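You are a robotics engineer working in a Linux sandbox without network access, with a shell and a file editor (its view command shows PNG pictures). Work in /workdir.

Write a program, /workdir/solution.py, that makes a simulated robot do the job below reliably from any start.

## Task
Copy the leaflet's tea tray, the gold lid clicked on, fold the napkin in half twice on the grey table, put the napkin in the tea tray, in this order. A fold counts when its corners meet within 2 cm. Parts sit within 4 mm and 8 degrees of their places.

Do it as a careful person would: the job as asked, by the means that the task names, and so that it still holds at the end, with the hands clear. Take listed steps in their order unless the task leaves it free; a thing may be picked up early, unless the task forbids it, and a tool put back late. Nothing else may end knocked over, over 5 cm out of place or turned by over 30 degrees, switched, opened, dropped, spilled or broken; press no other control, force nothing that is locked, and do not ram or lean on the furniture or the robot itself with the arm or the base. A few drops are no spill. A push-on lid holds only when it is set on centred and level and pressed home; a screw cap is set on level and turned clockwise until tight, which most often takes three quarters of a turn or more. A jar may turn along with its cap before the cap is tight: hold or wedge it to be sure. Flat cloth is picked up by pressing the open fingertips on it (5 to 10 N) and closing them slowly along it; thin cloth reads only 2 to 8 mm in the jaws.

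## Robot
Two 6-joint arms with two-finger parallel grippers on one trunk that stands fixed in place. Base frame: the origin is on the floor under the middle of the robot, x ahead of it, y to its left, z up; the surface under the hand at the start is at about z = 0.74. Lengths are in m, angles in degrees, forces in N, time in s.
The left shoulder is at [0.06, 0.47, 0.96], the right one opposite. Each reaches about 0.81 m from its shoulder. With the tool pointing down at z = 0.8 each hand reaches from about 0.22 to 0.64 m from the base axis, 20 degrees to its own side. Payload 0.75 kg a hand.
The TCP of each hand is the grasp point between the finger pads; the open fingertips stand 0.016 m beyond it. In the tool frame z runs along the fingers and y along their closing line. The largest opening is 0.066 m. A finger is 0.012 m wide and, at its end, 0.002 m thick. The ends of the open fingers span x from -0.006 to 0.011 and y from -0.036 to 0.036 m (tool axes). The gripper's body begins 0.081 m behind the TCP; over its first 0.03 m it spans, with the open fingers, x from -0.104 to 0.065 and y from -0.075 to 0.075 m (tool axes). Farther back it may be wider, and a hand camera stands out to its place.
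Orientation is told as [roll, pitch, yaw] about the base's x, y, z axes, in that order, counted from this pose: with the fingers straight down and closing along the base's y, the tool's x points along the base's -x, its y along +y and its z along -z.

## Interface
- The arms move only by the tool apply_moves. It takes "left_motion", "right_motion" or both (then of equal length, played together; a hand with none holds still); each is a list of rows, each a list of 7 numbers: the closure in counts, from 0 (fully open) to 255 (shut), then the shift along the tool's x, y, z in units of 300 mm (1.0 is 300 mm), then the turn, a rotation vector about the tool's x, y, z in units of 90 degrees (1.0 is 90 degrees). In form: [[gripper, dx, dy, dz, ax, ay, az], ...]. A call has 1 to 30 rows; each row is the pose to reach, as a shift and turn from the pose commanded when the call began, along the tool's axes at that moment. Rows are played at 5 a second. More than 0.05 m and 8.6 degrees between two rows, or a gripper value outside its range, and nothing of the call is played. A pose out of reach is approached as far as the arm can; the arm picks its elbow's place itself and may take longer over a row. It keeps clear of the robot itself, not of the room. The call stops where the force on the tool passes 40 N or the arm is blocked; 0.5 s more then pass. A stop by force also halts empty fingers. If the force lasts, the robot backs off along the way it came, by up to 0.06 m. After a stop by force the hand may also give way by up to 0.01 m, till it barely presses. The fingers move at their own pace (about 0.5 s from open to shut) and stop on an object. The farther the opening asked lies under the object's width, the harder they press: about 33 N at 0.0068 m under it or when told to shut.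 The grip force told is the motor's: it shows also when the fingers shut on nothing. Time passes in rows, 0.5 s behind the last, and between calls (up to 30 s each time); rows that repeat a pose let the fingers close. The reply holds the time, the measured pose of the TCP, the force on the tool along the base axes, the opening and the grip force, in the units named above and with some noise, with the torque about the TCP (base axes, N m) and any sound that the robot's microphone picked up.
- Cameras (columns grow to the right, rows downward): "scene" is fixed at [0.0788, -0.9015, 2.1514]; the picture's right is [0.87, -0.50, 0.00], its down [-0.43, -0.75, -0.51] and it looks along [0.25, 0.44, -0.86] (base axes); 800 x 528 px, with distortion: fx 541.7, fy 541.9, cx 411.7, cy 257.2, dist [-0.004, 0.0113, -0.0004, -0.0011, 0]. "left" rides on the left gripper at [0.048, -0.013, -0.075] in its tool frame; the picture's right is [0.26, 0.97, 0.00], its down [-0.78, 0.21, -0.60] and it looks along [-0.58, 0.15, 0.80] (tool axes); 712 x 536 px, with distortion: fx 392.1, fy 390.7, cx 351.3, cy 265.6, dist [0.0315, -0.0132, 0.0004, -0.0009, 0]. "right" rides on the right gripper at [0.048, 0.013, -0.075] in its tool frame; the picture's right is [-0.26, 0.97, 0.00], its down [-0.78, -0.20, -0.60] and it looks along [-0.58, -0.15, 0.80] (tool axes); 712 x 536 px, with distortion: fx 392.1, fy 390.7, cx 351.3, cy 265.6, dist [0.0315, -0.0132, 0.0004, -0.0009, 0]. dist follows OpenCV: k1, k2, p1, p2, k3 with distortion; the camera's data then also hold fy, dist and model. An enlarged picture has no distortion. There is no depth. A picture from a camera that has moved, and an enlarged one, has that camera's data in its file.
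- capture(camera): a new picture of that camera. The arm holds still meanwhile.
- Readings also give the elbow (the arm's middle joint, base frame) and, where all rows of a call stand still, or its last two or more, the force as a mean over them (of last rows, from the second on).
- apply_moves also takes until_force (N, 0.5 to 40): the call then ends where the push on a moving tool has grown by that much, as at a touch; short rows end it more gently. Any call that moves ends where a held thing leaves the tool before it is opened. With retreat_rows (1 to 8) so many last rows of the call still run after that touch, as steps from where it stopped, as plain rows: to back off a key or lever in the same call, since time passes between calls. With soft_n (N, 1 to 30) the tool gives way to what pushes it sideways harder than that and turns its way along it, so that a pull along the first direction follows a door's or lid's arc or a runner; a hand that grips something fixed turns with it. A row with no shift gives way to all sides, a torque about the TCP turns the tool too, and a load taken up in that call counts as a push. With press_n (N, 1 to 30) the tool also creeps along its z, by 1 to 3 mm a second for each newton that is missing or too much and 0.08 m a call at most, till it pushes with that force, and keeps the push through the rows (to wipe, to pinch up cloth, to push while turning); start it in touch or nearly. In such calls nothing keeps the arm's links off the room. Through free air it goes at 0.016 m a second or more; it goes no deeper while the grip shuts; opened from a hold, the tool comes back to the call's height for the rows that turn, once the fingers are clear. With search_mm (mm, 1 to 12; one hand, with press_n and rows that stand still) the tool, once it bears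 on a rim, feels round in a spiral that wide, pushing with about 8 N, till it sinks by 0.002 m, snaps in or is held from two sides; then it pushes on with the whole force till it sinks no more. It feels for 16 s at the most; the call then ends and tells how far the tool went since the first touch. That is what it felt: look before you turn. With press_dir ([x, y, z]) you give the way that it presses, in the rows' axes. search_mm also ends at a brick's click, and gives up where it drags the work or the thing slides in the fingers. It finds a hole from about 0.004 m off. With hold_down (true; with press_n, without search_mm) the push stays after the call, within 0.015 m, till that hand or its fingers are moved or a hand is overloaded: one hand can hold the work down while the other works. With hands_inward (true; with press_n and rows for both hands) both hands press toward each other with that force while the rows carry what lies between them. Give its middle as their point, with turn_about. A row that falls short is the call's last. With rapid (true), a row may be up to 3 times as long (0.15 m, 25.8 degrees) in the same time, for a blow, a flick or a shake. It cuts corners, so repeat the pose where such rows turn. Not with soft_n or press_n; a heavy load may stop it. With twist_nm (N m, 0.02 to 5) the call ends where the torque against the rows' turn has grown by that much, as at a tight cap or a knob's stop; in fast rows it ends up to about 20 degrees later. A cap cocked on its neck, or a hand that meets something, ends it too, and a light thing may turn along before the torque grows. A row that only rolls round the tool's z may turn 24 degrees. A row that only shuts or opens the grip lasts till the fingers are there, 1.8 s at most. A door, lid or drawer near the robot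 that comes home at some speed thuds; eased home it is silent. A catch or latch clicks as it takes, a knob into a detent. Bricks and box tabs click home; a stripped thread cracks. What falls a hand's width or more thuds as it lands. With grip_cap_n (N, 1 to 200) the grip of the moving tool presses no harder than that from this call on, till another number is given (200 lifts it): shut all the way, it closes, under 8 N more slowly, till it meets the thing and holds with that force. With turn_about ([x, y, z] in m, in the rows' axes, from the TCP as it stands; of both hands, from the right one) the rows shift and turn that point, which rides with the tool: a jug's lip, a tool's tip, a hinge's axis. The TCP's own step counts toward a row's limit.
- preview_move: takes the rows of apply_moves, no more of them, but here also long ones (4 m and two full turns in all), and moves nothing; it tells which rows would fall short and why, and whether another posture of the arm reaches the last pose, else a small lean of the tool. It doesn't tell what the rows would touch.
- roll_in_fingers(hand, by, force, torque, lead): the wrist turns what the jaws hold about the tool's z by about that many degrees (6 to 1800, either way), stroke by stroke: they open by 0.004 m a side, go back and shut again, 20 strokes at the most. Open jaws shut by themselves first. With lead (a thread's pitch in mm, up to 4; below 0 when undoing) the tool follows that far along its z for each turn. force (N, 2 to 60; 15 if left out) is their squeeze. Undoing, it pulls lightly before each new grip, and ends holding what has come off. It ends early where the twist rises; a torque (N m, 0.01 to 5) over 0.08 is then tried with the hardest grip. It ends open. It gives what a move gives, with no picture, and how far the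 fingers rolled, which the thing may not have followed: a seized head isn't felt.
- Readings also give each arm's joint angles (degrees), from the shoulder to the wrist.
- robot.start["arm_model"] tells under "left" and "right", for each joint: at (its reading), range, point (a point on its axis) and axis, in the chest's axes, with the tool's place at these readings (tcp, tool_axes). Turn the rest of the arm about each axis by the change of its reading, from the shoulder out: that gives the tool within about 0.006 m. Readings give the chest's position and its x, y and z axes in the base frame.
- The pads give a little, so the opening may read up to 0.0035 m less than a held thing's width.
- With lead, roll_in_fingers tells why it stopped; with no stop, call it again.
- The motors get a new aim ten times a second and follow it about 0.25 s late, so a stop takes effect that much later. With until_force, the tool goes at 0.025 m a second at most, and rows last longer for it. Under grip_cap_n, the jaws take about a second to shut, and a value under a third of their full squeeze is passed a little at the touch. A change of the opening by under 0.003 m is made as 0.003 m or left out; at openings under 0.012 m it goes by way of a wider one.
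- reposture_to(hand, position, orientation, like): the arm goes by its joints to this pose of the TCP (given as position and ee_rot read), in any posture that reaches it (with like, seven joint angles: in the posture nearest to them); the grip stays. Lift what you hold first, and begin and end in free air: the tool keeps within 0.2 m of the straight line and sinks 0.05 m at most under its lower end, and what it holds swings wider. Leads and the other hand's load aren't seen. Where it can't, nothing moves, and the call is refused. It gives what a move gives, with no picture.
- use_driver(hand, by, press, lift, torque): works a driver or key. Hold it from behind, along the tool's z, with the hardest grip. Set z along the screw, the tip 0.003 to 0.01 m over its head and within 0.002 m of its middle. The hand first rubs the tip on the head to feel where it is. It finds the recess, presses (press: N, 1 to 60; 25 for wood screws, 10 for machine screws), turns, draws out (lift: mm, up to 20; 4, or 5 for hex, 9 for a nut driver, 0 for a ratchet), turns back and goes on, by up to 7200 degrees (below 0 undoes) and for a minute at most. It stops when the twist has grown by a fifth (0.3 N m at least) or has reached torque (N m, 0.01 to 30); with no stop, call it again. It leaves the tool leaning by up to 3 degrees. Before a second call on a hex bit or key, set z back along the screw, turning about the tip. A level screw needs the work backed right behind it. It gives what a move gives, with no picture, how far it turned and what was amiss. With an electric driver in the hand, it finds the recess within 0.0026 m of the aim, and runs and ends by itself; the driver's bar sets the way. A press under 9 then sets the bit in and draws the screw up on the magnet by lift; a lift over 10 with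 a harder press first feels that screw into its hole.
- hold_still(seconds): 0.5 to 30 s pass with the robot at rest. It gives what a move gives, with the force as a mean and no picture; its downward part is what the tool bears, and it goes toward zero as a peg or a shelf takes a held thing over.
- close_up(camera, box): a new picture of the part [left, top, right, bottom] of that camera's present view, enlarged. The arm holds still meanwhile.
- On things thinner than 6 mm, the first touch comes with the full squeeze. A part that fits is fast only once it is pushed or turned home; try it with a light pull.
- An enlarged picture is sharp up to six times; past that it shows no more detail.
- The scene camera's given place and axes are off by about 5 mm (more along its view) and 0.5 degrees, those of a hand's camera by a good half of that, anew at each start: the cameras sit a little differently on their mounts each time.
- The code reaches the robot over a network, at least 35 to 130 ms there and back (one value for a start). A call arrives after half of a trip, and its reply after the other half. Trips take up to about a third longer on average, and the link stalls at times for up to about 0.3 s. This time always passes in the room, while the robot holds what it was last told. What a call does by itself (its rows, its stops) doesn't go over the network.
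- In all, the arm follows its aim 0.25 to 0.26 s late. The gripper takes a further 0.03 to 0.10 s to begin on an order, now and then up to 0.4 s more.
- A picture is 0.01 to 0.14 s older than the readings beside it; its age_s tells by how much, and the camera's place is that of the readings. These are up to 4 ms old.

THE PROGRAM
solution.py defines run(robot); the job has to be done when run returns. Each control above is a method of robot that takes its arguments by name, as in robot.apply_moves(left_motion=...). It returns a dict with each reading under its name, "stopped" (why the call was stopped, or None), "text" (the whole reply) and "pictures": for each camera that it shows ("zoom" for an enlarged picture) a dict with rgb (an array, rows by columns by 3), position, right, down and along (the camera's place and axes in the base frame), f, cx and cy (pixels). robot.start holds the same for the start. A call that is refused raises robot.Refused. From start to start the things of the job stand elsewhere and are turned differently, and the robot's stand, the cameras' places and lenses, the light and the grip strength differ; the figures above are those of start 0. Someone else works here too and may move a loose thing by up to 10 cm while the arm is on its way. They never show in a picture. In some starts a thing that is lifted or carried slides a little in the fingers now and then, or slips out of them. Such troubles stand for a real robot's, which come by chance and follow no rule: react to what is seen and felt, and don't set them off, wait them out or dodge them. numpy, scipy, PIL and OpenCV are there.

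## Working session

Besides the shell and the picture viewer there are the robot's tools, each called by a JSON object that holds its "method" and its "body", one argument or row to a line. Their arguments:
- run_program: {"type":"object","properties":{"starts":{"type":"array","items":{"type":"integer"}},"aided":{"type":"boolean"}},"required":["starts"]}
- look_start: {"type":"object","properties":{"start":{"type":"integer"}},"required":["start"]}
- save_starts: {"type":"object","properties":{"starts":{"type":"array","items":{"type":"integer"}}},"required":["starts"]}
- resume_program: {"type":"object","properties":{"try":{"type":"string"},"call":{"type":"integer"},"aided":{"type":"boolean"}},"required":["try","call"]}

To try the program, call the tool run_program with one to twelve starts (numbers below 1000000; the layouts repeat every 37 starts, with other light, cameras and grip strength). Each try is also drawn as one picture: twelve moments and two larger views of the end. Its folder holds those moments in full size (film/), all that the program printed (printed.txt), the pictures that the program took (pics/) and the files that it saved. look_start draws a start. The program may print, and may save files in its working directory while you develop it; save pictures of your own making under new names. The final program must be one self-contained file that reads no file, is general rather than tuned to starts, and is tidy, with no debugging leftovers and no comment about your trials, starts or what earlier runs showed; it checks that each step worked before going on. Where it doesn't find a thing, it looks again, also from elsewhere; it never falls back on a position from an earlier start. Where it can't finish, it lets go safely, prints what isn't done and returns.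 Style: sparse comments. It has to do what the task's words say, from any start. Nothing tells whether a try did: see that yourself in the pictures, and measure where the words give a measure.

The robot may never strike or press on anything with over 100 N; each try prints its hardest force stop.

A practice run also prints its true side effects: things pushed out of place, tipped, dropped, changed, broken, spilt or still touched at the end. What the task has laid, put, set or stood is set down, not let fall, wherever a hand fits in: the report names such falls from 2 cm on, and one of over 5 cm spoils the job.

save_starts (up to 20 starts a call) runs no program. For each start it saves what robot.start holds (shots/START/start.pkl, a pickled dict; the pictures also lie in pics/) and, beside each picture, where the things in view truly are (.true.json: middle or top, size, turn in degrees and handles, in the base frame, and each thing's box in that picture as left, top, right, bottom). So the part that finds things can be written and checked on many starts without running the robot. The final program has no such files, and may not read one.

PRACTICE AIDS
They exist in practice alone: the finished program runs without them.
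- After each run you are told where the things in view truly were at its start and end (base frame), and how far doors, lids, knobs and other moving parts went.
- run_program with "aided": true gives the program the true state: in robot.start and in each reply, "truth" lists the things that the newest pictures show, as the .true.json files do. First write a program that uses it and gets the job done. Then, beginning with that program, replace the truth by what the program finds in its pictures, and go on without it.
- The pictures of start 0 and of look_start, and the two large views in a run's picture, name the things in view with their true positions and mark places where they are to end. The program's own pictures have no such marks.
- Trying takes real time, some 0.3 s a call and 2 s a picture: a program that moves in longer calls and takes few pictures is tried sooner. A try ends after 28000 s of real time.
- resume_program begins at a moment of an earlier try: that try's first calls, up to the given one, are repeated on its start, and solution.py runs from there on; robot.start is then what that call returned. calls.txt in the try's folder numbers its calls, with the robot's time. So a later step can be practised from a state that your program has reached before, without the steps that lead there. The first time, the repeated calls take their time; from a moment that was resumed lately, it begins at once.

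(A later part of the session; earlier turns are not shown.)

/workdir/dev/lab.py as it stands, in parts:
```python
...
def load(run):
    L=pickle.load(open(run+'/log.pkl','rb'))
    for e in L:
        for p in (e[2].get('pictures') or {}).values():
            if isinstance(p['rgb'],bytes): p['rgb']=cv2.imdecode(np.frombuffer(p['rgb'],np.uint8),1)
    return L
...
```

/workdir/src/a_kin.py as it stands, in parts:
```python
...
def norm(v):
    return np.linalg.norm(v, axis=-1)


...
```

```bash
cd /workdir; cat dev/g.sh; python - <<'E'
import json,glob,numpy as np
for d in sorted(glob.glob('shots/*'),key=lambda s:int(s.split('/')[1])):
    for f in sorted(glob.glob(d+'/pics/*.true.json')):
        j=json.load(open(f)); L=j if isinstance(j,list) else j.get('things',j)
        t=[x for x in L if x.get('name')=='napkin']
        if t:
            k=np.array(t[0]['own_corners'])[:,:2]*1000
            a,b=k[1]-k[0],k[3]-k[0]
            print(d,np.linalg.norm([k[1]-k[0],k[2]-k[1],k[3]-k[2],k[0]-k[3]],axis=1).round(1),'skew',(a@b/np.linalg.norm(a)).round(1),end=' | '); break
E
echo; dev/g.sh 026 "GAPS|VARIANT" 150 | head -120
```

```text
#!/bin/bash
# g.sh run regex
for d in /workdir/runs/$1_start*; do echo "== ${d##*start} $(grep -h VARIANT $d/log.txt | sed 's/.*VARIANT//')"; grep -E "$2" $d/log.txt | sed -E 's/ open [0-9.]+ top 0\./ ^/; s/^\[[0-9]+ [0-9]+\] +//; s/GAPS //; s/, /,/g; s/\.0\b//g' | cut -c1-${3:-110}; done
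shots/0 [343.3 342.1 343.3 342.1] skew 6.9 | shots/1 [343.  341.1 344.  342.1] skew 7.0 | shots/2 [343. 341. 344. 342.] skew 7.0 | shots/3 [343.4 340.9 344.2 342. ] skew 6.8 | shots/4 [343.2 341.4 343.2 341.4] skew 6.8 | shots/5 [343.3 341.1 344.3 341.1] skew 6.9 | shots/6 [343.5 341.2 343.5 341.2] skew 6.9 | shots/7 [342.5 341.1 344.5 341.2] skew 5.9 | shots/8 [343.  340.5 343.8 342.5] skew 7.0 | shots/9 [342.3 340.6 344.2 341.8] skew 7.0 | shots/10 [343.2 341.4 344.2 341.5] skew 6.8 | shots/11 [343.1 342.  343.1 342. ] skew 7.0 | shots/12 [344.  341.1 344.  342.1] skew 7.0 | shots/13 [343. 342. 344. 342.] skew 6.0 | shots/14 [343.7 342.  343.8 341. ] skew 5.7 | shots/15 [343.3 341.1 343.2 342.1] skew 8.0 | shots/16 [343.  340.7 344.1 341.6] skew 7.1 | shots/17 [343.7 341.8 342.7 341.5] skew 7.7 | shots/18 [343.7 342.  343.7 342. ] skew 6.8 | shots/19 [343.5 341.1 342.3 341.8] skew 7.8 | shots/20 [343.5 341.2 343.5 341.2] skew 5.9 | shots/21 [343.8 341.7 343.8 341.7] skew 6.7 | shots/22 [342.9 341.5 343.8 342.5] skew 6.0 | shots/23 [343.3 341.8 343.4 340.8] skew 5.8 | shots/24 [343.1 341.7 343.1 341.7] skew 5.9 | shots/25 [343.5 341.  343.6 342. ] skew 7.1 | shots/26 [343.4 341.5 344.4 341.6] skew 5.8 | shots/27 [343.  341.  344.1 341.8] skew 7.2 | shots/28 [343.4 340.4 343.2 341.4] skew 7.8 | shots/29 [343. 342. 343. 342.] skew 7.0 | shots/30 [343.1 341.4 343.  342.4] skew 7.0 | shots/31 [342.8 341.4 343.8 342.3] skew 7.1 | shots/32 [343.8 341.4 342.6 342.2] skew 7.8 | shots/33 [344. 341. 343. 341.] skew 7.0 | shots/34 [343.5 341.2 343.5 341.2] skew 5.9 | shots/35 [343.4 340.4 343.2 341.4] skew 7.8 | shots/36 [343.1 341.  344.1 341. ] skew 5.9 | shots/49 [344.  341.1 344.  342.1] skew 7.0 | shots/86 [343.  341.1 343.  341.1] skew 7.0 | shots/123 [344.  341.1 344.  342.1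] skew 7.0 | shots/160 [343.  341.1 343.  341.1] skew 7.0 | shots/197 [343.  341.1 343.  341.1] skew 7.0 | shots/234 [344.  341.1 344.  342.1] skew 7.0 | shots/271 [344.  341.1 344.  342.1] skew 7.0 | 
== 12  speed 0.05 depth 0.034 roll 2.5
VARIANT speed 0.05 depth 0.034 roll 2.5
pinched [[298,-9,0],[299,-9,0],[-5,-344,0],[-4,-344,0]] ^757
1 laid [[3,-8,-1],[4,-9,-1],[-9,-342,0],[-8,-343,0]] ^77
FOLD 1 [[3,-8,-1],[4,-9,-1],[-9,-342,0],[-8,-343,0]] ^756
pinched [[0,-6,-1],[0,-3,0],[-1,-304,-1],[-1,-301,0]] ^779
2 hang [[16,-3,-10],[4,4,-2],[29,-35,-11],[17,-28,-3]] ^927
2 laid [[20,6,0],[7,8,0],[33,-15,0],[20,-13,0]] ^778
FOLD 2 [[21,5,0],[7,8,0],[34,-15,0],[20,-12,0]] ^765
3 pressed [[21,5,0],[7,8,0],[34,-15,0],[20,-12,0]] ^763
3 pinched [[20,10,0],[6,8,0],[35,-8,0],[21,-10,0]] ^783
3 half [[24,13,0],[6,8,0],[39,-6,0],[21,-11,0]] ^815
3 rim [[27,13,0],[7,7,0],[39,-6,0],[19,-12,0]] ^817
3 laid [[24,14,0],[9,8,0],[36,-5,0],[21,-11,0]] ^786
END [[24,14,0],[8,7,0],[37,-5,0],[21,-12,0]] ^77
== 123  speed 0.03 depth 0.045 roll 4.0
VARIANT speed 0.03 depth 0.045 roll 4
pinched [[296,-7,0],[301,-7,0],[-3,-344,0],[2,-344,0]] ^757
1 laid [[2,-8,-1],[5,-8,0],[-9,-344,-1],[-6,-344,0]] ^77
FOLD 1 [[2,-8,-1],[6,-8,0],[-10,-344,-1],[-6,-344,0]] ^754
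pinched [[5,-5,0],[2,-3,0],[-8,-304,0],[-11,-302,0]] ^769
2 hang [[14,-2,-8],[0,1,-6],[18,-38,-3],[4,-35,-1]] ^922
2 laid [[13,4,-1],[-5,13,0],[23,-13,-2],[5,-4,-1]] ^779
FOLD 2 [[13,3,-1],[-5,13,1],[23,-13,-3],[5,-3,-1]] ^782
3 pressed [[13,3,-1],[-5,13,1],[23,-13,-3],[5,-3,-1]] ^782
3 pinched [[12,8,-1],[-7,14,0],[25,-8,-1],[6,-2,0]] ^777
3 half [[11,8,-2],[-7,13,1],[24,-7,-3],[6,-2,0]] ^803
3 rim [[19,11,-2],[-2,15,0],[26,-5,-2],[5,-1,0]] ^804
3 laid [[22,15,-2],[-1,13,0],[28,1,-3],[5,-1,-1]] ^782
END [[23,13,1],[0,13,0],[28,-1,0],[5,-1,-1]] ^772
== 160  speed 0.014 depth 0.034 roll 4.0
VARIANT speed 0.014 depth 0.034 roll 4
pinched [[297,-9,0],[300,-9,0],[-6,-344,0],[-3,-344,0]] ^757
1 laid [[1,-8,-1],[3,-8,-1],[-10,-344,0],[-8,-344,0]] ^769
FOLD 1 [[1,-8,-1],[4,-8,-1],[-11,-344,0],[-8,-344,0]] ^755
pinched [[1,-8,-1],[3,-5,0],[-8,-303,-1],[-6,-300,0]] ^773
2 hang [[4,-3,5],[10,8,-14],[6,-41,13],[12,-30,-6]] ^922
2 laid [[1,-20,0],[11,57,0],[5,-84,0],[15,-7,0]] ^775
FOLD 2 [[-2,-20,0],[11,56,0],[2,-82,0],[15,-6,0]] ^769
3 pressed [[-2,-20,0],[11,56,0],[2,-82,0],[15,-6,0]] ^769
3 pinched [[-1,-16,0],[10,51,0],[3,-72,0],[14,-5,0]] ^781
3 half [[2,-11,0],[13,34,0],[4,-49,0],[15,-4,0]] ^806
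3 rim [[8,0,0],[14,31,0],[9,-34,0],[15,-3,0]] ^814
3 laid [[9,0,0],[13,30,0],[11,-31,0],[15,-1,0]] ^792
END [[9,0,0],[13,30,0],[11,-32,0],[15,-2,0]] ^776
== 197  speed 0.03 depth 0.034 roll 0.0
VARIANT speed 0.03 depth 0.034 roll 0
pinched [[301,-7,0],[299,-7,0],[-1,-344,0],[-3,-344,0]] ^757
1 laid [[2,-7,-1],[4,-8,0],[-11,-343,-1],[-9,-344,0]] ^769
FOLD 1 [[2,-7,-1],[5,-8,0],[-12,-343,-1],[-9,-344,0]] ^755
pinched [[-3,-14,0],[3,-5,0],[-8,-313,0],[-2,-304,0]] ^783
2 hang [[4,-6,2],[-8,5,1],[5,-23,-6],[-7,-12,-7]] ^918
2 laid [[7,-5,-1],[-11,8,1],[16,-16,-2],[-2,-3,0]] ^776
FOLD 2 [[5,-8,0],[-10,8,1],[14,-19,-1],[-1,-3,0]] ^768
3 pressed [[5,-8,0],[-10,8,1],[14,-19,-1],[-1,-3,0]] ^767
3 pinched [[8,-2,-1],[-10,8,0],[17,-13,-2],[-1,-3,-1]] ^77
3 half [[11,4,-1],[-10,8,0],[19,-6,-2],[-2,-2,-1]] ^796
3 rim [[11,9,-1],[-9,5,1],[18,1,-2],[-2,-3,0]] ^801
3 laid [[15,11,-1],[-8,3,1],[21,7,-2],[-2,-1,0]] ^784
END [[15,10,-1],[-8,3,1],[22,6,-2],[-1,-1,0]] ^779
== 234  speed 0.05 depth 0.034 roll 4.0
VARIANT speed 0.05 depth 0.034 roll 4
pinched [[297,-7,0],[300,-7,0],[-4,-344,0],[-1,-344,0]] ^757
1 laid [[1,-9,-1],[7,-9,0],[-7,-344,-1],[-1,-344,0]] ^769
FOLD 1 [[2,-9,-1],[7,-9,0],[-6,-344,-1],[-1,-344,0]] ^756
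pinched [[3,-9,-1],[6,-8,0],[2,-302,-1],[5,-301,0]] ^784
2 hang [[10,0,-7],[1,-1,-12],[14,-32,3],[5,-33,-2]] ^921
2 laid [[15,0,0],[-6,18,1],[27,-20,-1],[6,-2,0]] ^782
FOLD 2 [[15,1,0],[-6,18,1],[27,-19,-1],[6,-2,0]] ^775
3 pressed [[16,1,0],[-6,18,1],[28,-19,-1],[6,-2,0]] ^774
3 pinched [[26,21,0],[-7,17,0],[40,3,0],[7,-1,0]] ^775
3 half [[40,51,0],[-8,17,0],[55,33,0],[7,-1,0]] ^793
3 rim [[48,68,0],[-7,17,0],[62,50,0],[7,-1,0]] ^798
3 laid [[53,70,-15],[-3,18,0],[63,51,-16],[7,-1,-1]] ^777
END [[52,70,-18],[-3,18,0],[62,51,-19],[7,-1,-1]] ^774
== 271  speed 0.014 depth 0.034 roll 0.0
VARIANT speed 0.014 depth 0.034 roll 0
pinched [[296,-10,0],[300,-10,0],[-7,-344,0],[-3,-344,0]] ^757
1 laid [[4,-8,0],[5,-8,0],[-14,-343,0],[-13,-343,0]] ^768
FOLD 1 [[5,-8,0],[5,-8,0],[-13,-343,0],[-13,-343,0]] ^755
pinched [[-1,-10,0],[2,-4,0],[-9,-310,0],[-6,-304,0]] ^776
2 hang [[7,-2,2],[-7,6,0],[26,-53,-7],[12,-45,-9]] ^918
2 laid [[7,-5,1],[0,17,-1],[23,-51,0],[16,-29,-2]] ^773
FOLD 2 [[7,-6,2],[0,18,0],[23,-53,0],[16,-29,-2]] ^765
3 pressed [[7,-6,3],[0,18,0],[23,-53,0],[16,-29,-3]] ^765
3 pinched [[11,0,0],[-4,42,0],[35,-42,0],[20,0,0]] ^77
3 half [[13,3,0],[-3,44,1],[36,-40,-1],[20,1,0]] ^799
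3 rim [[19,9,0],[5,44,0],[32,-38,0],[18,-3,0]] ^801
3 laid [[22,9,0],[2,9,1],[36,-3,-1],[16,-3,0]] ^775
END [[22,9,0],[2,9,1],[36,-4,-1],[16,-4,0]] ^774
== 308  speed 0.05 depth 0.04 roll 4.0
VARIANT speed 0.05 depth 0.04 roll 4
pinched [[299,-8,0],[300,-8,0],[-3,-344,0],[-2,-344,0]] ^757
1 laid [[5,-8,0],[5,-9,0],[-7,-343,0],[-7,-344,0]] ^768
FOLD 1 [[5,-8,0],[6,-9,0],[-8,-343,0],[-7,-344,0]] ^755
pinched [[5,-7,0],[4,-6,0],[-4,-302,0],[-5,-301,0]] ^783
2 hang [[11,-1,-6],[6,0,-13],[10,-30,5],[5,-29,-2]] ^922
2 laid [[12,2,0],[3,18,0],[14,-17,-1],[5,-1,-1]] ^778
FOLD 2 [[12,2,-1],[3,19,0],[14,-17,-2],[5,0,-1]] ^774
3 pressed [[12,2,-1],[3,19,0],[14,-17,-2],[5,0,-1]] ^774
3 pinched [[12,7,-1],[3,18,0],[15,-12,-2],[6,-1,-1]] ^775
3 half [[11,8,-1],[3,18,0],[14,-11,-2],[6,-1,-1]] ^794
3 rim [[12,12,-1],[2,18,0],[15,-7,-2],[5,-1,-1]] ^798
3 laid [[13,15,-1],[4,18,0],[15,-3,-2],[6,0,-1]] ^779
END [[13,15,-1],[4,18,0],[15,-4,-2],[6,-1,-1]] ^779
== 345  speed 0.08 depth 0.045 roll 4.0
VARIANT speed 0.08 depth 0.045 roll 4
pinched [[297,-9,0],[300,-9,0],[-5,-344,0],[-2,-344,0]] ^757
1 laid [[5,-10,0],[6,-9,-1],[-5,-344,1],[-4,-343,0]] ^769
FOLD 1 [[6,-10,0],[6,-9,-1],[-4,-344,1],[-4,-343,0]] ^757
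pinched [[6,-7,0],[2,-7,-1],[-3,-303,1],[-7,-303,0]] ^766
2 hang [[20,-6,-7],[1,0,-11],[11,-16,3],[-8,-10,-1]] ^922
2 laid [[18,1,1],[7,31,0],[9,-30,0],[-2,0,-1]] ^777
FOLD 2 [[17,1,1],[7,30,0],[9,-29,0],[-1,0,-1]] ^766
3 pressed [[17,1,1],[7,30,0],[9,-29,0],[-1,0,-1]] ^767
3 pinched [[18,6,1],[4,30,0],[13,-24,0],[-1,0,-1]] ^77
3 half [[22,18,1],[6,28,0],[10,-10,0],[-6,0,-1]] ^802
3 rim [[26,12,1],[11,22,0],[9,-8,0],[-6,2,-1]] ^805
3 laid [[27,12,1],[11,20,0],[8,-5,0],[-8,3,-1]] ^781
END [[28,12,1],[12,20,0],[8,-5,0],[-8,3,-1]] ^777
```

```bash
cd /workdir; for r in 030 031 032; do echo "#### $r"; dev/g.sh $r "2 laid|2 free|2 spread|FOLD 2|PINCH 2|Trouble" 100; done
```

```text
#### 030
== 12  e 0.0035 F 7 sweep 0.03 FS 6
2 laid [[-11,-3,0],[3,-6,-6],[-80,-8,26],[-66,-11,20]] ^782
2 free [[-11,-3,0],[-57,-14,-5],[-17,8,14],[-63,-3,9]] ^777
FOLD 2 [[-11,-3,-1],[-24,11,4],[-15,23,7],[-28,37,12]] ^762
== 123  e 0.0035 F 10 sweep 0.03 FS 6
2 laid [[-6,-8,0],[-11,-6,-22],[-69,4,26],[-74,6,4]] ^783
2 free [[-6,-8,0],[-65,-9,1],[-10,5,15],[-69,4,16]] ^784
FOLD 2 [[4,-11,-1],[-6,-6,13],[-14,7,9],[-24,12,23]] ^764
== 160  e 0.002 F 7 sweep 0.03 FS 3
2 laid [[-9,-3,-1],[4,-3,-12],[-72,-8,24],[-59,-8,13]] ^783
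2 free [[-9,-5,-1],[-35,-6,-9],[-26,-3,20],[-52,-4,12]] ^763
FOLD 2 [[-3,-10,-1],[-6,-7,0],[-4,-1,6],[-7,2,7]] ^761
== 197  e 0.002 F 7 sweep 0 FS 6
2 laid [[-8,-6,-1],[-106,-126,-7],[-69,-15,7],[-167,-135,1]] ^779
2 free [[-8,-7,-1],[-108,-128,-9],[-69,-13,8],[-169,-134,0]] ^774
FOLD 2 [[-2,-11,-1],[-42,-204,7],[-15,-1,9],[-55,-194,17]] ^777
== 234  e 0.002 F 7 sweep 0.03 FS 6
2 laid [[-10,-8,0],[4,-4,-13],[-65,-8,32],[-51,-4,19]] ^79
2 free [[-10,-8,0],[-3,-3,-5],[-39,-4,30],[-32,1,25]] ^771
FOLD 2 [[7,-14,-1],[-11,-6,3],[2,10,5],[-16,18,9]] ^759
== 271  e 0.002 F 7 sweep 0.03 FS 3
2 laid [[-8,-6,0],[3,-2,-15],[-69,-2,29],[-58,2,14]] ^786
2 free [[-8,-6,0],[-31,-7,-1],[-13,10,15],[-36,9,14]] ^776
FOLD 2 [[-9,-11,-1],[0,-10,1],[-8,18,4],[1,19,6]] ^765
== 308  e 0.0035 F 10 sweep 0 FS 6
2 laid [[-8,-6,0],[-10,-4,-24],[-76,-11,27],[-78,-9,3]] ^785
2 free [[-8,-6,0],[-45,-8,-19],[-35,-3,24],[-72,-5,5]] ^765
FOLD 2 [[-11,-8,0],[-58,0,-3],[-53,86,11],[-100,94,8]] ^77
== 345  e 0.002 F 10 sweep 0.03 FS 3
2 laid [[-9,-5,-1],[-48,-21,-7],[-76,-12,10],[-115,-28,4]] ^775
2 free [[-9,-5,-1],[-60,-21,-2],[-61,-15,5],[-112,-31,4]] ^768
FOLD 2 [[-6,-11,-1],[-94,-94,-2],[-1,0,7],[-89,-83,6]] ^776
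== 49  e 0.002 F 10 sweep 0.03 FS 6
2 laid [[-11,-6,0],[5,-2,-10],[-71,-13,23],[-55,-9,13]] ^781
2 free [[-11,-5,0],[-19,-6,-10],[-46,-9,23],[-54,-10,13]] ^764
FOLD 2 [[-8,-10,-1],[-14,-4,-3],[-4,-8,6],[-10,-2,4]] ^759
    raise Trouble(f"the {arm.side} arm was stopped on its way: {reply['stopped']}")
<run_path>.Trouble: the right arm was stopped on its way: stopped in row 14 (right hand): the force 
== 86  e 0.0035 F 10 sweep 0.03 FS 3
2 laid [[-12,-5,0],[-11,-6,-20],[-69,-5,23],[-68,-6,3]] ^791
2 free [[-13,-5,-1],[-22,-14,-1],[-38,-8,16],[-47,-17,16]] ^813
FOLD 2 [[-4,-13,0],[-26,-15,12],[24,12,10],[2,10,22]] ^781
#### 031
== 12  {'op': 0.034, 'e': 0.002, 'F': 7, 'rel': 0.066, 'sweep': 0}
PINCH 2 [(0.0038,[-2,-0]),(0.0038,[-3,1])]
2 laid [[5,-23,0],[-273,-10,-6],[-41,-24,11],[-319,-11,5]] ^776
2 free [[3,-24,0],[-276,9,-31],[-42,-31,34],[-321,2,3]] ^775
FOLD 2 [[3,-24,0],[-276,9,-31],[-42,-31,34],[-321,2,3]] ^775
== 123  {'op': 0.034, 'e': 0.002, 'F': 7, 'rel': 0.02, 'sweep': 0.025}
PINCH 2 [(0.0028,[-3,-3]),(0.0015,[-5,3])]
2 laid [[-3,-10,0],[-115,-90,-2],[-40,-56,2],[-152,-136,0]] ^773
2 free [[-5,-9,-1],[-122,-84,-2],[-47,-48,1],[-164,-123,0]] ^772
FOLD 2 [[-5,-9,-1],[-122,-84,-2],[-47,-48,1],[-164,-123,0]] ^772
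== 160  {'op': 0.039, 'e': 0.002, 'F': 7, 'rel': 0.02, 'sweep': 0.025}
PINCH 2 [(0.0018,[-2,-1]),(0.0065,[-2,1])]
2 laid [[-9,-5,-1],[-100,-119,3],[-20,-31,23],[-111,-145,27]] ^783
2 free [[-10,-4,-1],[-89,-102,23],[-26,-47,1],[-105,-145,25]] ^768
FOLD 2 [[-10,-4,-1],[-89,-102,23],[-26,-47,1],[-105,-145,25]] ^768
== 197  {'op': 0.045, 'e': 0.002, 'F': 7, 'rel': 0.02, 'sweep': 0.025}
PINCH 2 [(0.0053,[1,1]),(0.0062,[2,1])]
2 laid [[-7,-5,-1],[-2,10,-28],[-30,-38,49],[-25,-23,22]] ^791
2 free [[-9,-5,-1],[11,3,3],[-39,-29,10],[-19,-21,14]] ^769
FOLD 2 [[-9,-5,-1],[11,3,3],[-39,-29,10],[-19,-21,14]] ^769
== 234  {'op': 0.034, 'e': 0.002, 'F': 7, 'rel': 0.066, 'sweep': 0}
PINCH 2 [(0.0084,[-1,0]),(0,[-6,1])]
PINCH 2 [(0.0019,[-1,-1]),(0.0053,[-5,2])]
2 laid [[-11,-11,-2],[-255,21,-2],[-39,-11,1],[-283,21,1]] ^78
2 free [[-11,-12,0],[-250,22,-26],[-37,-18,26],[-276,16,0]] ^778
FOLD 2 [[-11,-12,0],[-250,22,-26],[-37,-18,26],[-276,16,0]] ^778
== 271  {'op': 0.039, 'e': 0.002, 'F': 7, 'rel': 0.066, 'sweep': 0}
PINCH 2 [(0.0076,[0,0]),(0.0056,[-2,1])]
PINCH 2 [(0.0081,[1,1]),(0.0042,[-4,0])]
PINCH 2 [(0.0017,[-2,1]),(0.0022,[-4,1])]
2 laid [[-8,-4,-1],[-103,-105,-14],[-42,-37,23],[-137,-138,10]] ^784
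2 free [[-8,-3,-1],[-100,-77,8],[-43,-63,0],[-135,-137,9]] ^768
FOLD 2 [[-8,-3,-1],[-100,-77,8],[-43,-63,0],[-135,-137,9]] ^768
== 308  {'op': 0.045, 'e': 0.002, 'F': 7, 'rel': 0.066, 'sweep': 0}
PINCH 2 [(0.0112,[2,0]),(0.005,[-1,2])]
PINCH 2 [(0.0047,[-1,0]),(0.0079,[1,1])]
2 laid [[-17,-5,-2],[1,-3,-7],[-49,-15,26],[-31,-13,21]] ^783
2 free [[-17,-5,-1],[-44,-3,1],[25,4,11],[-2,6,13]] ^767
FOLD 2 [[-17,-5,-1],[-44,-3,1],[25,4,11],[-2,6,13]] ^767
== 345  {'op': 0.034, 'e': 0.002, 'F': 7, 'rel': 0.02, 'sweep': 0.025}
PINCH 2 [(0.0018,[1,1]),(0.0025,[-2,-1])]
2 laid [[4,-22,-5],[-240,18,-5],[-30,-25,0],[-274,15,0]] ^774
2 free [[3,-22,0],[-258,20,-33],[-10,-20,33],[-271,22,0]] ^774
FOLD 2 [[3,-22,0],[-258,20,-33],[-10,-20,33],[-271,22,0]] ^774
== 49  {'op': 0.039, 'e': 0.002, 'F': 7, 'rel': 0.066, 'sweep': 0}
PINCH 2 [(0.0059,[-3,-3]),(0.0077,[-6,5])]
2 laid [[-10,-16,0],[-78,-68,-2],[-21,-26,11],[-89,-78,9]] ^784
2 free [[-11,-15,0],[-74,-43,5],[-27,-42,2],[-90,-70,7]] ^773
FOLD 2 [[-11,-15,0],[-74,-43,5],[-27,-42,2],[-90,-70,7]] ^773
== 86  {'op': 0.045, 'e': 0.002, 'F': 7, 'rel': 0.066, 'sweep': 0}
PINCH 2 [(0.0027,[0,1]),(0.0054,[1,-0])]
2 laid [[-9,-6,-1],[0,12,-32],[-23,-30,38],[-14,-12,7]] ^78
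2 free [[-9,-7,-1],[13,6,-14],[-44,-37,16],[-22,-24,3]] ^771
FOLD 2 [[-9,-7,-1],[13,6,-13],[-44,-37,15],[-22,-24,3]] ^771
#### 032
== 12  {'op': 0.044, 'e': 0.0015, 'F': 7, 'tilt': 0, 'rel': 0.066, 'sweep': 0}
PINCH 2 [0.0041,0.0017] behind 0.16 1
2 laid [[-7,-5,0],[0,1,0],[-38,-12,14],[-31,-6,14]] ^784
2 free [[-8,-5,0],[-2,8,-7],[-57,-14,11],[-51,-1,4]] ^785
2 spread [[-9,-1,-1],[-57,41,-10],[8,-22,14],[-40,20,5]] ^782
FOLD 2 [[-9,-1,-1],[-57,41,-10],[8,-22,14],[-40,20,5]] ^782
== 123  {'op': 0.047, 'e': 0.0015, 'F': 7, 'tilt': 0, 'rel': 0.02, 'sweep': 0.03}
PINCH 2 [0.002,0.0073] behind 0.44 1
PINCH 2 [0.0034,0.0071] behind 0 1
2 laid [[-9,-7,0],[-3,11,-12],[-39,-47,31],[-33,-29,19]] ^785
2 free [[-10,-6,-1],[-80,16,-13],[20,-48,15],[-50,-26,3]] ^771
2 spread [[-8,-7,-1],[-81,2,-13],[28,-41,15],[-45,-32,3]] ^77
FOLD 2 [[-8,-7,-1],[-81,2,-13],[28,-41,15],[-45,-32,3]] ^77
== 160  {'op': 0.044, 'e': 0.0015, 'F': 7, 'tilt': 20, 'rel': 0.066, 'sweep': 0}
PINCH 2 [0.0022,0.0022] behind 0.12 1
2 laid [[-9,-1,-1],[-6,8,-10],[-38,-6,20],[-35,3,11]] ^771
2 free [[-9,-1,0],[-66,0,-17],[-20,-5,28],[-77,-4,11]] ^769
2 spread [[-9,1,-1],[-60,8,-25],[-27,0,28],[-78,7,4]] ^77
FOLD 2 [[-9,1,-1],[-60,8,-25],[-27,0,28],[-78,7,4]] ^77
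== 197  {'op': 0.047, 'e': 0.0015, 'F': 7, 'tilt': 20, 'rel': 0.066, 'sweep': 0}
PINCH 2 [0.0062,0.0071] behind 0.12 1
2 laid [[-6,-4,-1],[-3,-3,-9],[-36,-24,19],[-33,-23,11]] ^775
2 free [[-6,-4,0],[-35,-6,12],[10,-16,15],[-19,-18,27]] ^784
2 spread [[-6,-5,-1],[-21,-1,2],[11,-11,15],[-4,-7,18]] ^765
FOLD 2 [[-6,-5,-1],[-21,-1,2],[11,-11,15],[-4,-7,18]] ^765
== 234  {'op': 0.044, 'e': 0.0015, 'F': 7, 'tilt': 0, 'rel': 0.02, 'sweep': 0.03}
PINCH 2 [0.0055,0.006] behind 0 1
2 laid [[-5,-3,0],[-2,-1,-34],[-34,-17,48],[-31,-15,14]] ^789
2 free [[-5,-4,-1],[-18,-1,13],[14,-8,0],[1,-5,14]] ^778
2 spread [[-4,-4,-1],[-8,0,6],[15,-3,0],[11,1,7]] ^784
FOLD 2 [[-4,-4,-1],[-8,0,6],[15,-3,0],[11,1,7]] ^784
== 271  {'op': 0.047, 'e': 0.0015, 'F': 7, 'tilt': 20, 'rel': 0.02, 'sweep': 0.03}
PINCH 2 [0.0042,0.005] behind 0.12 1
2 laid [[-10,-5,-1],[-97,-118,3],[-36,-26,17],[-123,-139,21]] ^775
2 free [[-10,-5,-1],[-125,-123,-3],[-6,-17,22],[-121,-135,20]] ^773
2 spread [[-9,-6,0],[-80,-150,-1],[7,-10,16],[-64,-154,15]] ^775
FOLD 2 [[-9,-6,0],[-80,-150,-1],[7,-10,16],[-64,-154,15]] ^775
== 308  {'op': 0.044, 'e': 0.0015, 'F': 7, 'tilt': 20, 'rel': 0.066, 'sweep': 0}
PINCH 2 [0.0054,0.0068] behind 0 1
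2 laid [[-9,-4,-1],[-145,-143,-16],[-40,-7,15],[-176,-146,0]] ^78
2 free [[-9,-4,-1],[-124,-144,-6],[-68,-9,5],[-183,-149,0]] ^774
2 spread [[-8,-6,-1],[-149,-163,-14],[-8,-16,13],[-149,-173,0]] ^774
FOLD 2 [[-8,-6,-1],[-149,-163,-14],[-8,-16,13],[-149,-173,0]] ^774
== 345  {'op': 0.047, 'e': 0.0015, 'F': 7, 'tilt': 0, 'rel': 0.066, 'sweep': 0}
PINCH 2 [0.0029,0.008] behind 0 1
2 laid [[4,-19,0],[1,-3,-11],[-30,-52,20],[-33,-36,9]] ^776
2 free [[4,-19,0],[10,-3,-7],[-49,-45,12],[-43,-29,5]] ^777
2 spread [[8,-19,0],[3,-3,-4],[-13,-47,24],[-18,-31,20]] ^773
FOLD 2 [[8,-19,0],[3,-3,-4],[-13,-47,24],[-18,-31,20]] ^773
== 49  {'op': 0.047, 'e': 0.0015, 'F': 7, 'tilt': 20, 'rel': 0.066, 'sweep': 0}
PINCH 2 [0.0026,0.0068] behind 0 1
2 laid [[-5,-12,0],[0,0,-3],[-37,-41,15],[-32,-29,12]] ^771
2 free [[-5,-12,0],[-15,15,-8],[-54,-56,12],[-64,-29,4]] ^769
2 spread [[-3,-12,0],[-111,-16,-26],[40,-42,29],[-68,-46,3]] ^77
FOLD 2 [[-3,-12,0],[-111,-17,-26],[40,-41,29],[-68,-46,3]] ^77
== 86  {'op': 0.044, 'e': 0.0015, 'F': 7, 'tilt': 20, 'rel': 0.02, 'sweep': 0.03}
PINCH 2 [0.0041,0.0017] behind 0 1
2 laid [[-8,-5,-1],[-5,-1,-9],[-35,-16,20],[-32,-12,12]] ^774
2 free [[-9,-5,0],[-68,-6,-8],[17,-8,14],[-42,-9,6]] ^785
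2 spread [[-7,-7,-1],[-19,-13,4],[20,-2,11],[8,-8,16]] ^771
FOLD 2 [[-7,-7,-1],[-19,-13,4],[20,-2,11],[8,-8,16]] ^771
```

```bash
cd /workdir; cat dev/pt.py; cat runs/026_start12/log.txt | cut -c1-220; awk '/^def mpinch/,/^def main/' runs/026_start12/solution.py
```

```text
import sys,pickle,re,subprocess
# pt.py out cols width crop RUN starts "from-tag" count [cams]: the pictures from the log line with that tag on
out,cols,w,crop,run,starts,tag,count=sys.argv[1:9]; cams=sys.argv[9] if len(sys.argv)>9 else 'lrz'; spec=[]
for s in starts.split(','):
    n=[int(l[1:].split()[0]) for l in open(f'/workdir/runs/{run}_start{s}/log.txt') if re.search(tag,l)]
    if not n: continue
    L=pickle.load(open(f'/workdir/runs/{run}_start{s}/log.pkl','rb'))
    ns=[d['n'] for name,kw,d,l in L if name in('capture','close_up') and d.get('n',0)>=n[0] and any(c[0] in cams for c in d['pictures'])][:int(count)]
    spec.append(f'{run}_{s}:'+','.join(map(str,ns)))
subprocess.run(['python','/workdir/dev/pk.py',out,cols,w,crop]+spec)
[15 27] left sees tray 0.72 450
[15 27] VARIANT speed 0.05 depth 0.034 roll 2.5
[25 42] corners [[286.0, -74.0], [626.0, -72.0], [620.0, 266.0], [282.0, 268.0]]
[25 42] truth [[283, 267, 741], [283, -77, 741], [624, -84, 741], [625, 260, 741]] 1.0 0.742 {}
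[26 45]   view right (0.25, 45, np.float64(0.03449784636377368))
[28 48]   corner [0. 0.]
[28 48]   corner [0. 0.]
[28 48]   view left (0.25, -60, np.float64(0.02829333526906087))
[30 52]   corner None
[30 52]   corner [ 2. -2.]
[30 52] skew -0.0033751217536046947
[37 69] PINCH right off [-1.1 -1.6  0.6] roll 0.2 op 0.002 [0.0, 1.1, 12.5]
[37 69] PINCH left off [-0.3 -0.3  1.1] roll -0.0 op 0.0043 [-1.9, 1.2, 12.1]
[38 69]   pinched [[307, 268, 741], [302, -76, 741], [601, -85, 741], [605, 259, 741]] 0.91 0.757 {}
[38 69]   pinched GAPS [[298, -9, 0], [299, -9, 0], [-5, -344, 0], [-4, -344, 0]] open 0.91 top 0.757
[42 80]   1 hang [[262, 250, 752], [246, -93, 748], [254, -102, 750], [277, 240, 753]] 0.09 0.919 {}
[42 80]   hang right tips [255.0, -77.0, 905.0] open 0.002 F [0.4, 0.5, 1.1] roll -0.0
[42 80]   hang left tips [254.0, 233.0, 905.0] open 0.0017 F [0.5, -0.2, 1.1] roll 0.0
[43 82]   lay rows 8 time 2.4
[44 82]   laid right tips [470.0, -77.0, 756.0] open 0.002 F [-4.5, -3.4, 1.9] roll 7.9
[44 82] 1 laid GAPS [[3, -8, -1], [4, -9, -1], [-9, -342, 0], [-8, -343, 0]] open 0.5 top 0.77
[49 92] FOLD 1 GAPS [[3, -8, -1], [4, -9, -1], [-9, -342, 0], [-8, -343, 0]] open 0.54 top 0.756
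[49 92]    [[333, 251, 742], [324, -91, 742], [328, -100, 741], [336, 243, 741]] 0.54 0.756 {}
[49 92]   view right (0.42, 45, np.float64(0.0345795739180033))
[52 100]   view left (0.42, 30, np.float64(0.03483798443897457))
[54 103] corners [[332.0, -96.0], [498.0, -94.0], [500.0, 242.0], [332.0, 252.0]] unseen 0
[54 103]   edges -0.005002902590140527 -0.17507235101383053
[54 103]   side 0.0035204527869837493
[54 103] P [array([331.,  78.]), array([478.,  74.])]
[64 125] PINCH right off [1.5 0.4 2.8] roll 0.1 op 0.0041 [0.1, 0.6, 12.5]
[64 125] PINCH left off [ 2.8 -0.6  0.4] roll -0.3 op 0.0078 [-1.9, 1.8, 11.8]
[65 125]   pinched [[334, 228, 742], [333, -76, 741], [333, -79, 741], [334, 222, 741]] 0.45 0.779 {}
[65 125]   pinched GAPS [[0, -6, -1], [0, -3, 0], [-1, -304, -1], [-1, -301, 0]] open 0.45 top 0.779
[70 135] 2 hang GAPS [[16, -3, -10], [4, 4, -2], [29, -35, -11], [17, -28, -3]] open 0.11 top 0.927
[70 135]    [[320, 211, 766], [349, 176, 755], [353, 180, 753], [336, 208, 756]] 0.11 0.927 {}
[70 135]   hang right tips [336.0, 179.0, 909.0] open 0.002 F [-0.5, -4.3, 0.4] roll 28.0
[70 135]   hang left tips [480.0, 180.0, 905.0] open 0.0017 F [-0.8, 0.0, 0.9] roll 0.1
[71 138]   lay rows 8 time 2.4
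[72 138]   laid right tips [335.0, -47.0, 759.0] open 0.002 F [1.0, 1.8, 2.4] roll 0.0
[73 138]   laid left tips [480.0, -47.0, 761.0] open 0.0017 F [4.1, -5.8, -1.7] roll -20.7
[73 138] 2 laid GAPS [[20, 6, 0], [7, 8, 0], [33, -15, 0], [20, -13, 0]] open 0.26 top 0.778
[79 149] FOLD 2 GAPS [[21, 5, 0], [7, 8, 0], [34, -15, 0], [20, -12, 0]] open 0.29 top 0.765
[79 149]    [[316, 93, 741], [350, 78, 741], [357, 86, 741], [337, 98, 741]] 0.29 0.765 {}
[79 149]   view right (0.42, -45, np.float64(0.009496110505974726))
[81 153] corners [[342.0, -72.0], [514.0, -66.0], [494.0, 104.0], [316.0, 98.0]] unseen 0
[89 163]   pressed right tips [427.0, -64.0, 743.0] open 0.0502 F [1.1, 0.7, 5.9] roll 2.4
[89 163] 3 pressed GAPS [[21, 5, 0], [7, 8, 0], [34, -15, 0], [20, -12, 0]] open 0.29 top 0.763
[90 171] PINCH 3 right tips [429.0, -46.0, 743.0] open 0.0049 F [-1.4, -5.1, 9.0] roll 2.2
[90 171]   inner moved [ 3.3 -4.8]
[91 171] 3 pinched GAPS [[20, 10, 0], [6, 8, 0], [35, -8, 0], [21, -10, 0]] open 0.26 top 0.783
[95 176]   half right tips [429.0, -58.0, 779.0] open 0.0023 F [3.6, 4.9, -2.0] roll 2.2
[96 176] 3 half GAPS [[24, 13, 0], [6, 8, 0], [39, -6, 0], [21, -11, 0]] open 0.25 top 0.815
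[99 180] 3 rim GAPS [[27, 13, 0], [7, 7, 0], [39, -6, 0], [19, -12, 0]] open 0.25 top 0.817
[101 185] 3 laid GAPS [[24, 14, 0], [9, 8, 0], [36, -5, 0], [21, -11, 0]] open 0.27 top 0.786
[106 192] END GAPS [[24, 14, 0], [8, 7, 0], [37, -5, 0], [21, -12, 0]] open 0.29 top 0.77
[106 192]    [[287, -218, 747], [324, -223, 747], [332, -216, 747], [311, -204, 747]] 0.29 0.77 {}
def mpinch(robot,P,AX,op,force,z=CLOTH_Z,shift=None,step=.0052):
    arms=list(P)
    for a in arms: a.open_to(op)
    go(arms,[{a:(at(P[a],z+.03),AX[a]) for a in arms},{a:(at(P[a],z+.009),AX[a]) for a in arms}],.015)
    for a in arms: a.settle(at(P[a],z+.007)-AX[a]@PINCH,AX[a],.0012,2)
    go(arms,[{a:(at(P[a],CLOTH_Z+.002),AX[a]) for a in arms}],.003)
    shut(robot,arms,op,force if isinstance(force,dict) else {a:force for a in arms},shift,step)
    for a in arms: st(a,'PINCH',at(P[a],CLOTH_Z)); a.floor=tips(a)[2]-.001-.005*abs(AX[a][2,0])
    arms[0].look(); nap(robot,'  pinched'); gaps(robot,'  pinched')
    T={a:tips(a)[:2] for a in arms}
    go(arms,[{a:(at(T[a],CLOTH_Z+.02),AX[a]) for a in arms}],.006)
    for a in arms: a.resync()
    return T

def lay(robot,arms,end,AX,back,L,prof,speed,tilt,tag,sweep=.024):
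    n=np.cross(at(back,0),UP); prof=np.array(prof+[(L,.014+.004*(tag=='2'))])
    def one(a,s,z,t=0): return tilted(a,at(end[a]+(L-s)*back,a.floor+z),turn(n*np.radians(t))@AX[a],back,True)
    def pose(s,z,t=0): return {a:one(a,s,z,t) for a in arms}
    go(arms,[pose(0,prof[0,1]+.02),pose(0,prof[0,1])],.012)
    if tag=='2':
        zoom_at(robot,at(end[arms[0]]+.15*back+.07*X,.82),.13); gaps(robot,tag+' hang'); nap(robot,'  ')
    else: arms[0].look(); nap(robot,'  1 hang')
    for a in arms: say(a,'  hang')
    run=np.r_[0,np.cumsum(norm(np.diff(prof,axis=0)))]; k=int(np.ceil((run[-1]-.012)/speed))
    d=np.r_[np.linspace(0,run[-1]-.012,k+1)[1:],run[-1]-.003,run[-1]]
    ps=[pose(np.interp(x,run,prof[:,0]),np.interp(x,run,prof[:,1]),tilt*max(2*x/run[-1]-1,0)) for x in d]
    aims={a:a.aims_for([a.drawn_in(p[a][0]-p[a][1]@PINCH,p[a][1]) for p in ps]) for a in arms}
    t0=arms[0].readings['time']
    r=arms[0].note(robot.apply_moves(**{a.side+'_motion':[a.row_for(q) for q in aims[a]] for a in arms},rapid=True))
    LOG('  lay rows',len(ps),'time',round(r['time']-t0,2))
    for a in arms:
        a.aim=aims[a][-1]
        if r['stopped']: a.guess_aim()
    for a in arms[:1+(tag=='2')]: a.look(); say(a,'  laid')
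    gaps(robot,tag+' laid')
    for a in arms: a.open_to(.018)
    play({a:[a.aim] for a in arms})
    go(arms,[pose(L+sweep,.018+.006*(tag=='2'),tilt),pose(L+sweep+.004,.04)],.008)
    for a in arms: a.open_to(.066); a.resync()
def tilted(a,T,ax,d,quiet=False):
    n=np.cross(UP,at(d,0))
    for t in sorted(range(-60,61,1),key=abs):
        r=turn(n*np.radians(t))@ax
        if a.reaches(T-r@PINCH,r,.004): return T,r
    LOG('   no tilt reaches',a.side,T.round(3))
    return T,ax
def outline_from(b,arm,points,heading,o=None):
    pts=np.c_[points,[CLOTH_Z]*len(points)]; mid=pts.mean(0); view=arm.view; best=None
    room=cv2.distanceTransform(view.clear.astype(np.uint8),cv2.DIST_L2,3)
    for distance in (.16,.2,.25,.3,.36,.42):
        for sw in range(-120,121,15):
            pose=b.view_pose(arm,mid,distance,sw)
            if not pose: continue
            eye,axes=compose(pose,arm.camera); local=(pts-eye)@axes
            spots=np.clip(local[:,:2]/np.maximum(local[:,2:],.01)*view.f+view.centre,0,np.array(room.shape[::-1])-1).astype(int)
            margin=(room[spots[:,1],spots[:,0]]*norm(local)/view.f).min()
            cost=max(.025-margin,0)*200+(norm(local)/unit(eye-pts)[:,2]).max()*5+abs(arm.bearing(mid)+sw-heading)/150
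            if best is None or cost<best[0]: best=cost,pose,distance,sw,margin
    LOG('  view',arm.side,best[2:])
    arm.open_to(.066); b.travel(arm,best[1]); arm.resync(); o=o or Outline(b); o.add(arm.look()); return o
def refine(o,cs,mid):
    out=[]
    for c in cs:
        near=o.rim[norm(o.rim-c)<.04]; f=near[np.argmax(near@(c-mid))] if len(near) else None
        if f is not None and len(o.unseen) and np.any(norm(o.unseen-f)<.008): f=None
        LOG('  corner',None if f is None else ((f-c)*1000).round()); out.append(c if f is None else f)
    return np.array(out)


def fold1(robot,b,speed,xe=.47,y0=.078,centre=0):
    N=Napkin(b); R,L=b.right,b.left
    c=N.survey([(.45,.1),(.45,-.1)]).corners(); LOG('corners',(c*1000).round().tolist()); nap(robot,'truth')
    u=unit(c[1]+c[2]-c[0]-c[3]); v=np.array([-u[1],u[0]]); hd=np.degrees(np.arctan2(u[1],u[0]))
    arms=[R,L]; S={R:1,L:-1}; C={R:c[:2],L:c[2:]}; P={}
    AX={a:hand_axes(hd+S[a]*90,14) for a in arms}
    b.park(L); b.park(R)
    for a in arms: C[a]=refine(outline_from(b,a,C[a],hd+S[a]*90),C[a],c.mean(0)); P[a]=C[a].mean(0)+S[a]*.015*v
    skew=(C[R][1]-C[R][0]+C[L][0]-C[L][1])@unit(P[L]-P[R])/2; LOG('skew',skew)
    T=mpinch(robot,P,AX,.053,7); half=norm(T[L]-T[R])/2
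    go(arms,[{a:tilted(a,at(T[a],.74+HANG+.03),AX[a],X) for a in arms}],.012)
    lay(robot,arms,{a:np.array([xe,y0-S[a]*half]) for a in arms},{a:hand_axes(S[a]*90,14) for a in arms},-X,.215,[(0,.165),(.085,.151),(.125,.122),(.17,.072)],speed,8,'1')
    b.park(R); b.park(L); mid=np.array([xe-.07,y0]); zoom_at(robot,at(mid,.75),.16); gaps(robot,'FOLD 1'); nap(robot,'  ')
    o=outline_from(b,R,mid+box_corners((-.086,-.172),(.086,-.02)),30); b.park(R); outline_from(b,L,mid+box_corners((-.086,-.02),(.086,.172)),0,o)
    c=o.corners(); LOG('corners',(c*1000).round().tolist(),'unseen',len(o.unseen))
    v=unit(c[2]+c[3]-c[0]-c[1]); u=np.array([v[1],-v[0]]); hd=np.degrees(np.arctan2(u[1],u[0]))
    m=(c[1]+c[2])/2; band=(o.rim[abs((o.rim-m)@v)<.03]-m)@u; far=np.median(band[band>-.08]); near=np.median(band[band<-.08]); LOG('  edges',far,near)
    ends=(o.rim[abs((o.rim-m)@u-near-.02)<.015]-m)@v; side=(ends.max()+ends.min())/2+centre; LOG('  side',side)
    return m+u*near+v*side,m+u*far,u,v,hd

def main(robot):
```

```bash
cd /workdir; cat dev/pk.py; python - <<'E'
import pickle
L=pickle.load(open('runs/026_start308/log.pkl','rb'))
print([(d.get('n'),name,list(d['pictures'])) for name,kw,d,l in L if name in('capture','close_up')])
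E
grep -n "PINCH\|hang\|laid" runs/026_start308/log.txt | cut -c1-150
```

```text
import sys,pickle,cv2,numpy as np
# pk.py out cols width crop(x0,y0,x1,y1 or -) run:lo-hi[:cam] ...
out,cols,w,crop=sys.argv[1],int(sys.argv[2]),int(sys.argv[3]),sys.argv[4]; ims=[]
for spec in sys.argv[5:]:
    p=spec.split(':'); L=pickle.load(open('/workdir/runs/%s/log.pkl'%p[0].replace('_','_start'),'rb'))
    ns=[n for r in p[1].split(',') for n in range(int(r.split('-')[0]),int(r.split('-')[-1])+1)]
    for name,kw,d,l in L:
        if d.get('n') in ns and name in('capture','close_up'):
            for c,pic in d['pictures'].items():
                if len(p)>2 and c[0] not in p[2]: continue
                im=cv2.imdecode(np.frombuffer(pic['rgb'],np.uint8),1)[:,:,::-1]
                if crop!='-' and c!='zoom': x0,y0,x1,y1=map(int,crop.split(',')); im=im[y0:y1,x0:x1]
                h=int(w*.75); s=min(w/im.shape[1],h/im.shape[0]); im=cv2.resize(im,None,fx=s,fy=s,interpolation=cv2.INTER_AREA if s<1 else cv2.INTER_CUBIC)
                t=np.zeros((h,w,3),np.uint8); t[:min(h,im.shape[0]),:min(w,im.shape[1])]=im[:h,:w]; cv2.putText(t,'%s %d %s'%(p[0],d['n'],c[0]),(4,14),0,.45,(255,0,0),1); ims.append(t)
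while len(ims)%cols: ims.append(np.zeros_like(ims[0]))
cv2.imwrite(out,np.vstack([np.hstack(ims[i:i+cols]) for i in range(0,len(ims),cols)]),[1,90]); print(len(ims))
[(4, 'capture', ['right']), (6, 'capture', ['right']), (8, 'capture', ['right']), (10, 'capture', ['left']), (12, 'capture', ['left']), (15, 'capture', ['left']), (17, 'capture', ['left']), (20, 'capture', ['right']), (23, 'capture', ['left']), (25, 'capture', ['left']), (28, 'capture', ['right']), (30, 'capture', ['left']), (39, 'capture', ['right']), (43, 'capture', ['right']), (45, 'capture', ['right']), (50, 'close_up', ['zoom']), (52, 'capture', ['right']), (55, 'capture', ['left']), (57, 'capture', ['left']), (59, 'capture', ['right']), (66, 'capture', ['right']), (71, 'close_up', ['zoom']), (73, 'capture', ['right']), (74, 'capture', ['left']), (80, 'close_up', ['zoom']), (82, 'capture', ['right']), (84, 'capture', ['right']), (90, 'capture', ['right']), (92, 'capture', ['right']), (96, 'capture', ['right']), (97, 'close_up', ['zoom']), (99, 'capture', ['right']), (100, 'close_up', ['zoom']), (102, 'capture', ['right']), (106, 'capture', ['right']), (107, 'close_up', ['zoom'])]
12:[38 69] PINCH right off [0.3 0.7 0.9] roll -0.3 op 0.0036 [-1.4, -0.1, 11.8]
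13:[38 69] PINCH left off [-1.1 -1.1  1.3] roll -0.2 op 0.005 [-1.0, -0.2, 10.4]
16:[43 80]   1 hang [[264, 253, 752], [246, -90, 748], [253, -101, 751], [276, 242, 753]] 0.09 0.919 {}
17:[43 80]   hang right tips [254.0, -76.0, 905.0] open 0.0022 F [1.2, -0.3, 1.5] roll 0.1
18:[43 80]   hang left tips [254.0, 232.0, 906.0] open 0.0018 F [-0.3, -1.1, 1.7] roll -0.1
20:[45 82]   laid right tips [471.0, -75.0, 755.0] open 0.0022 F [-1.8, -0.7, 0.9] roll 7.9
21:[45 82] 1 laid GAPS [[5, -8, 0], [5, -9, 0], [-7, -343, 0], [-7, -344, 0]] open 0.5 top 0.768
30:[65 131] PINCH right off [1.7 1.1 2.9] roll -0.2 op 0.0068 [0.5, 2.1, 11.9]
31:[65 131] PINCH left off [ 1.  -2.1  0.5] roll -0.0 op 0.0061 [1.1, -2.1, 13.8]
34:[71 141] 2 hang GAPS [[11, -1, -6], [6, 0, -13], [10, -30, 5], [5, -29, -2]] open 0.1 top 0.922
36:[71 141]   hang right tips [331.0, 180.0, 906.0] open 0.0036 F [0.1, 0.4, 2.3] roll 27.8
37:[71 141]   hang left tips [476.0, 182.0, 907.0] open 0.0018 F [1.0, -0.6, 1.7] roll 0.0
39:[73 144]   laid right tips [330.0, -45.0, 757.0] open 0.0032 F [0.0, 0.7, 2.0] roll 0.2
40:[74 144]   laid left tips [477.0, -46.0, 763.0] open 0.0018 F [5.4, -6.9, -0.3] roll -19.6
41:[74 144] 2 laid GAPS [[12, 2, 0], [3, 18, 0], [14, -17, -1], [5, -1, -1]] open 0.24 top 0.778
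48:[91 174] PINCH 3 right tips [412.0, -41.0, 744.0] open 0.0079 F [-3.2, -5.6, 10.1] roll 3.6
54:[102 188] 3 laid GAPS [[13, 15, -1], [4, 18, 0], [15, -3, -2], [6, 0, -1]] open 0.28 top 0.779
```

```bash
cd /workdir; python dev/pk.py dev/n058.jpg 3 640 - 026_308:59,66,71,73,74,80,82,84,90
```

```text
9
```

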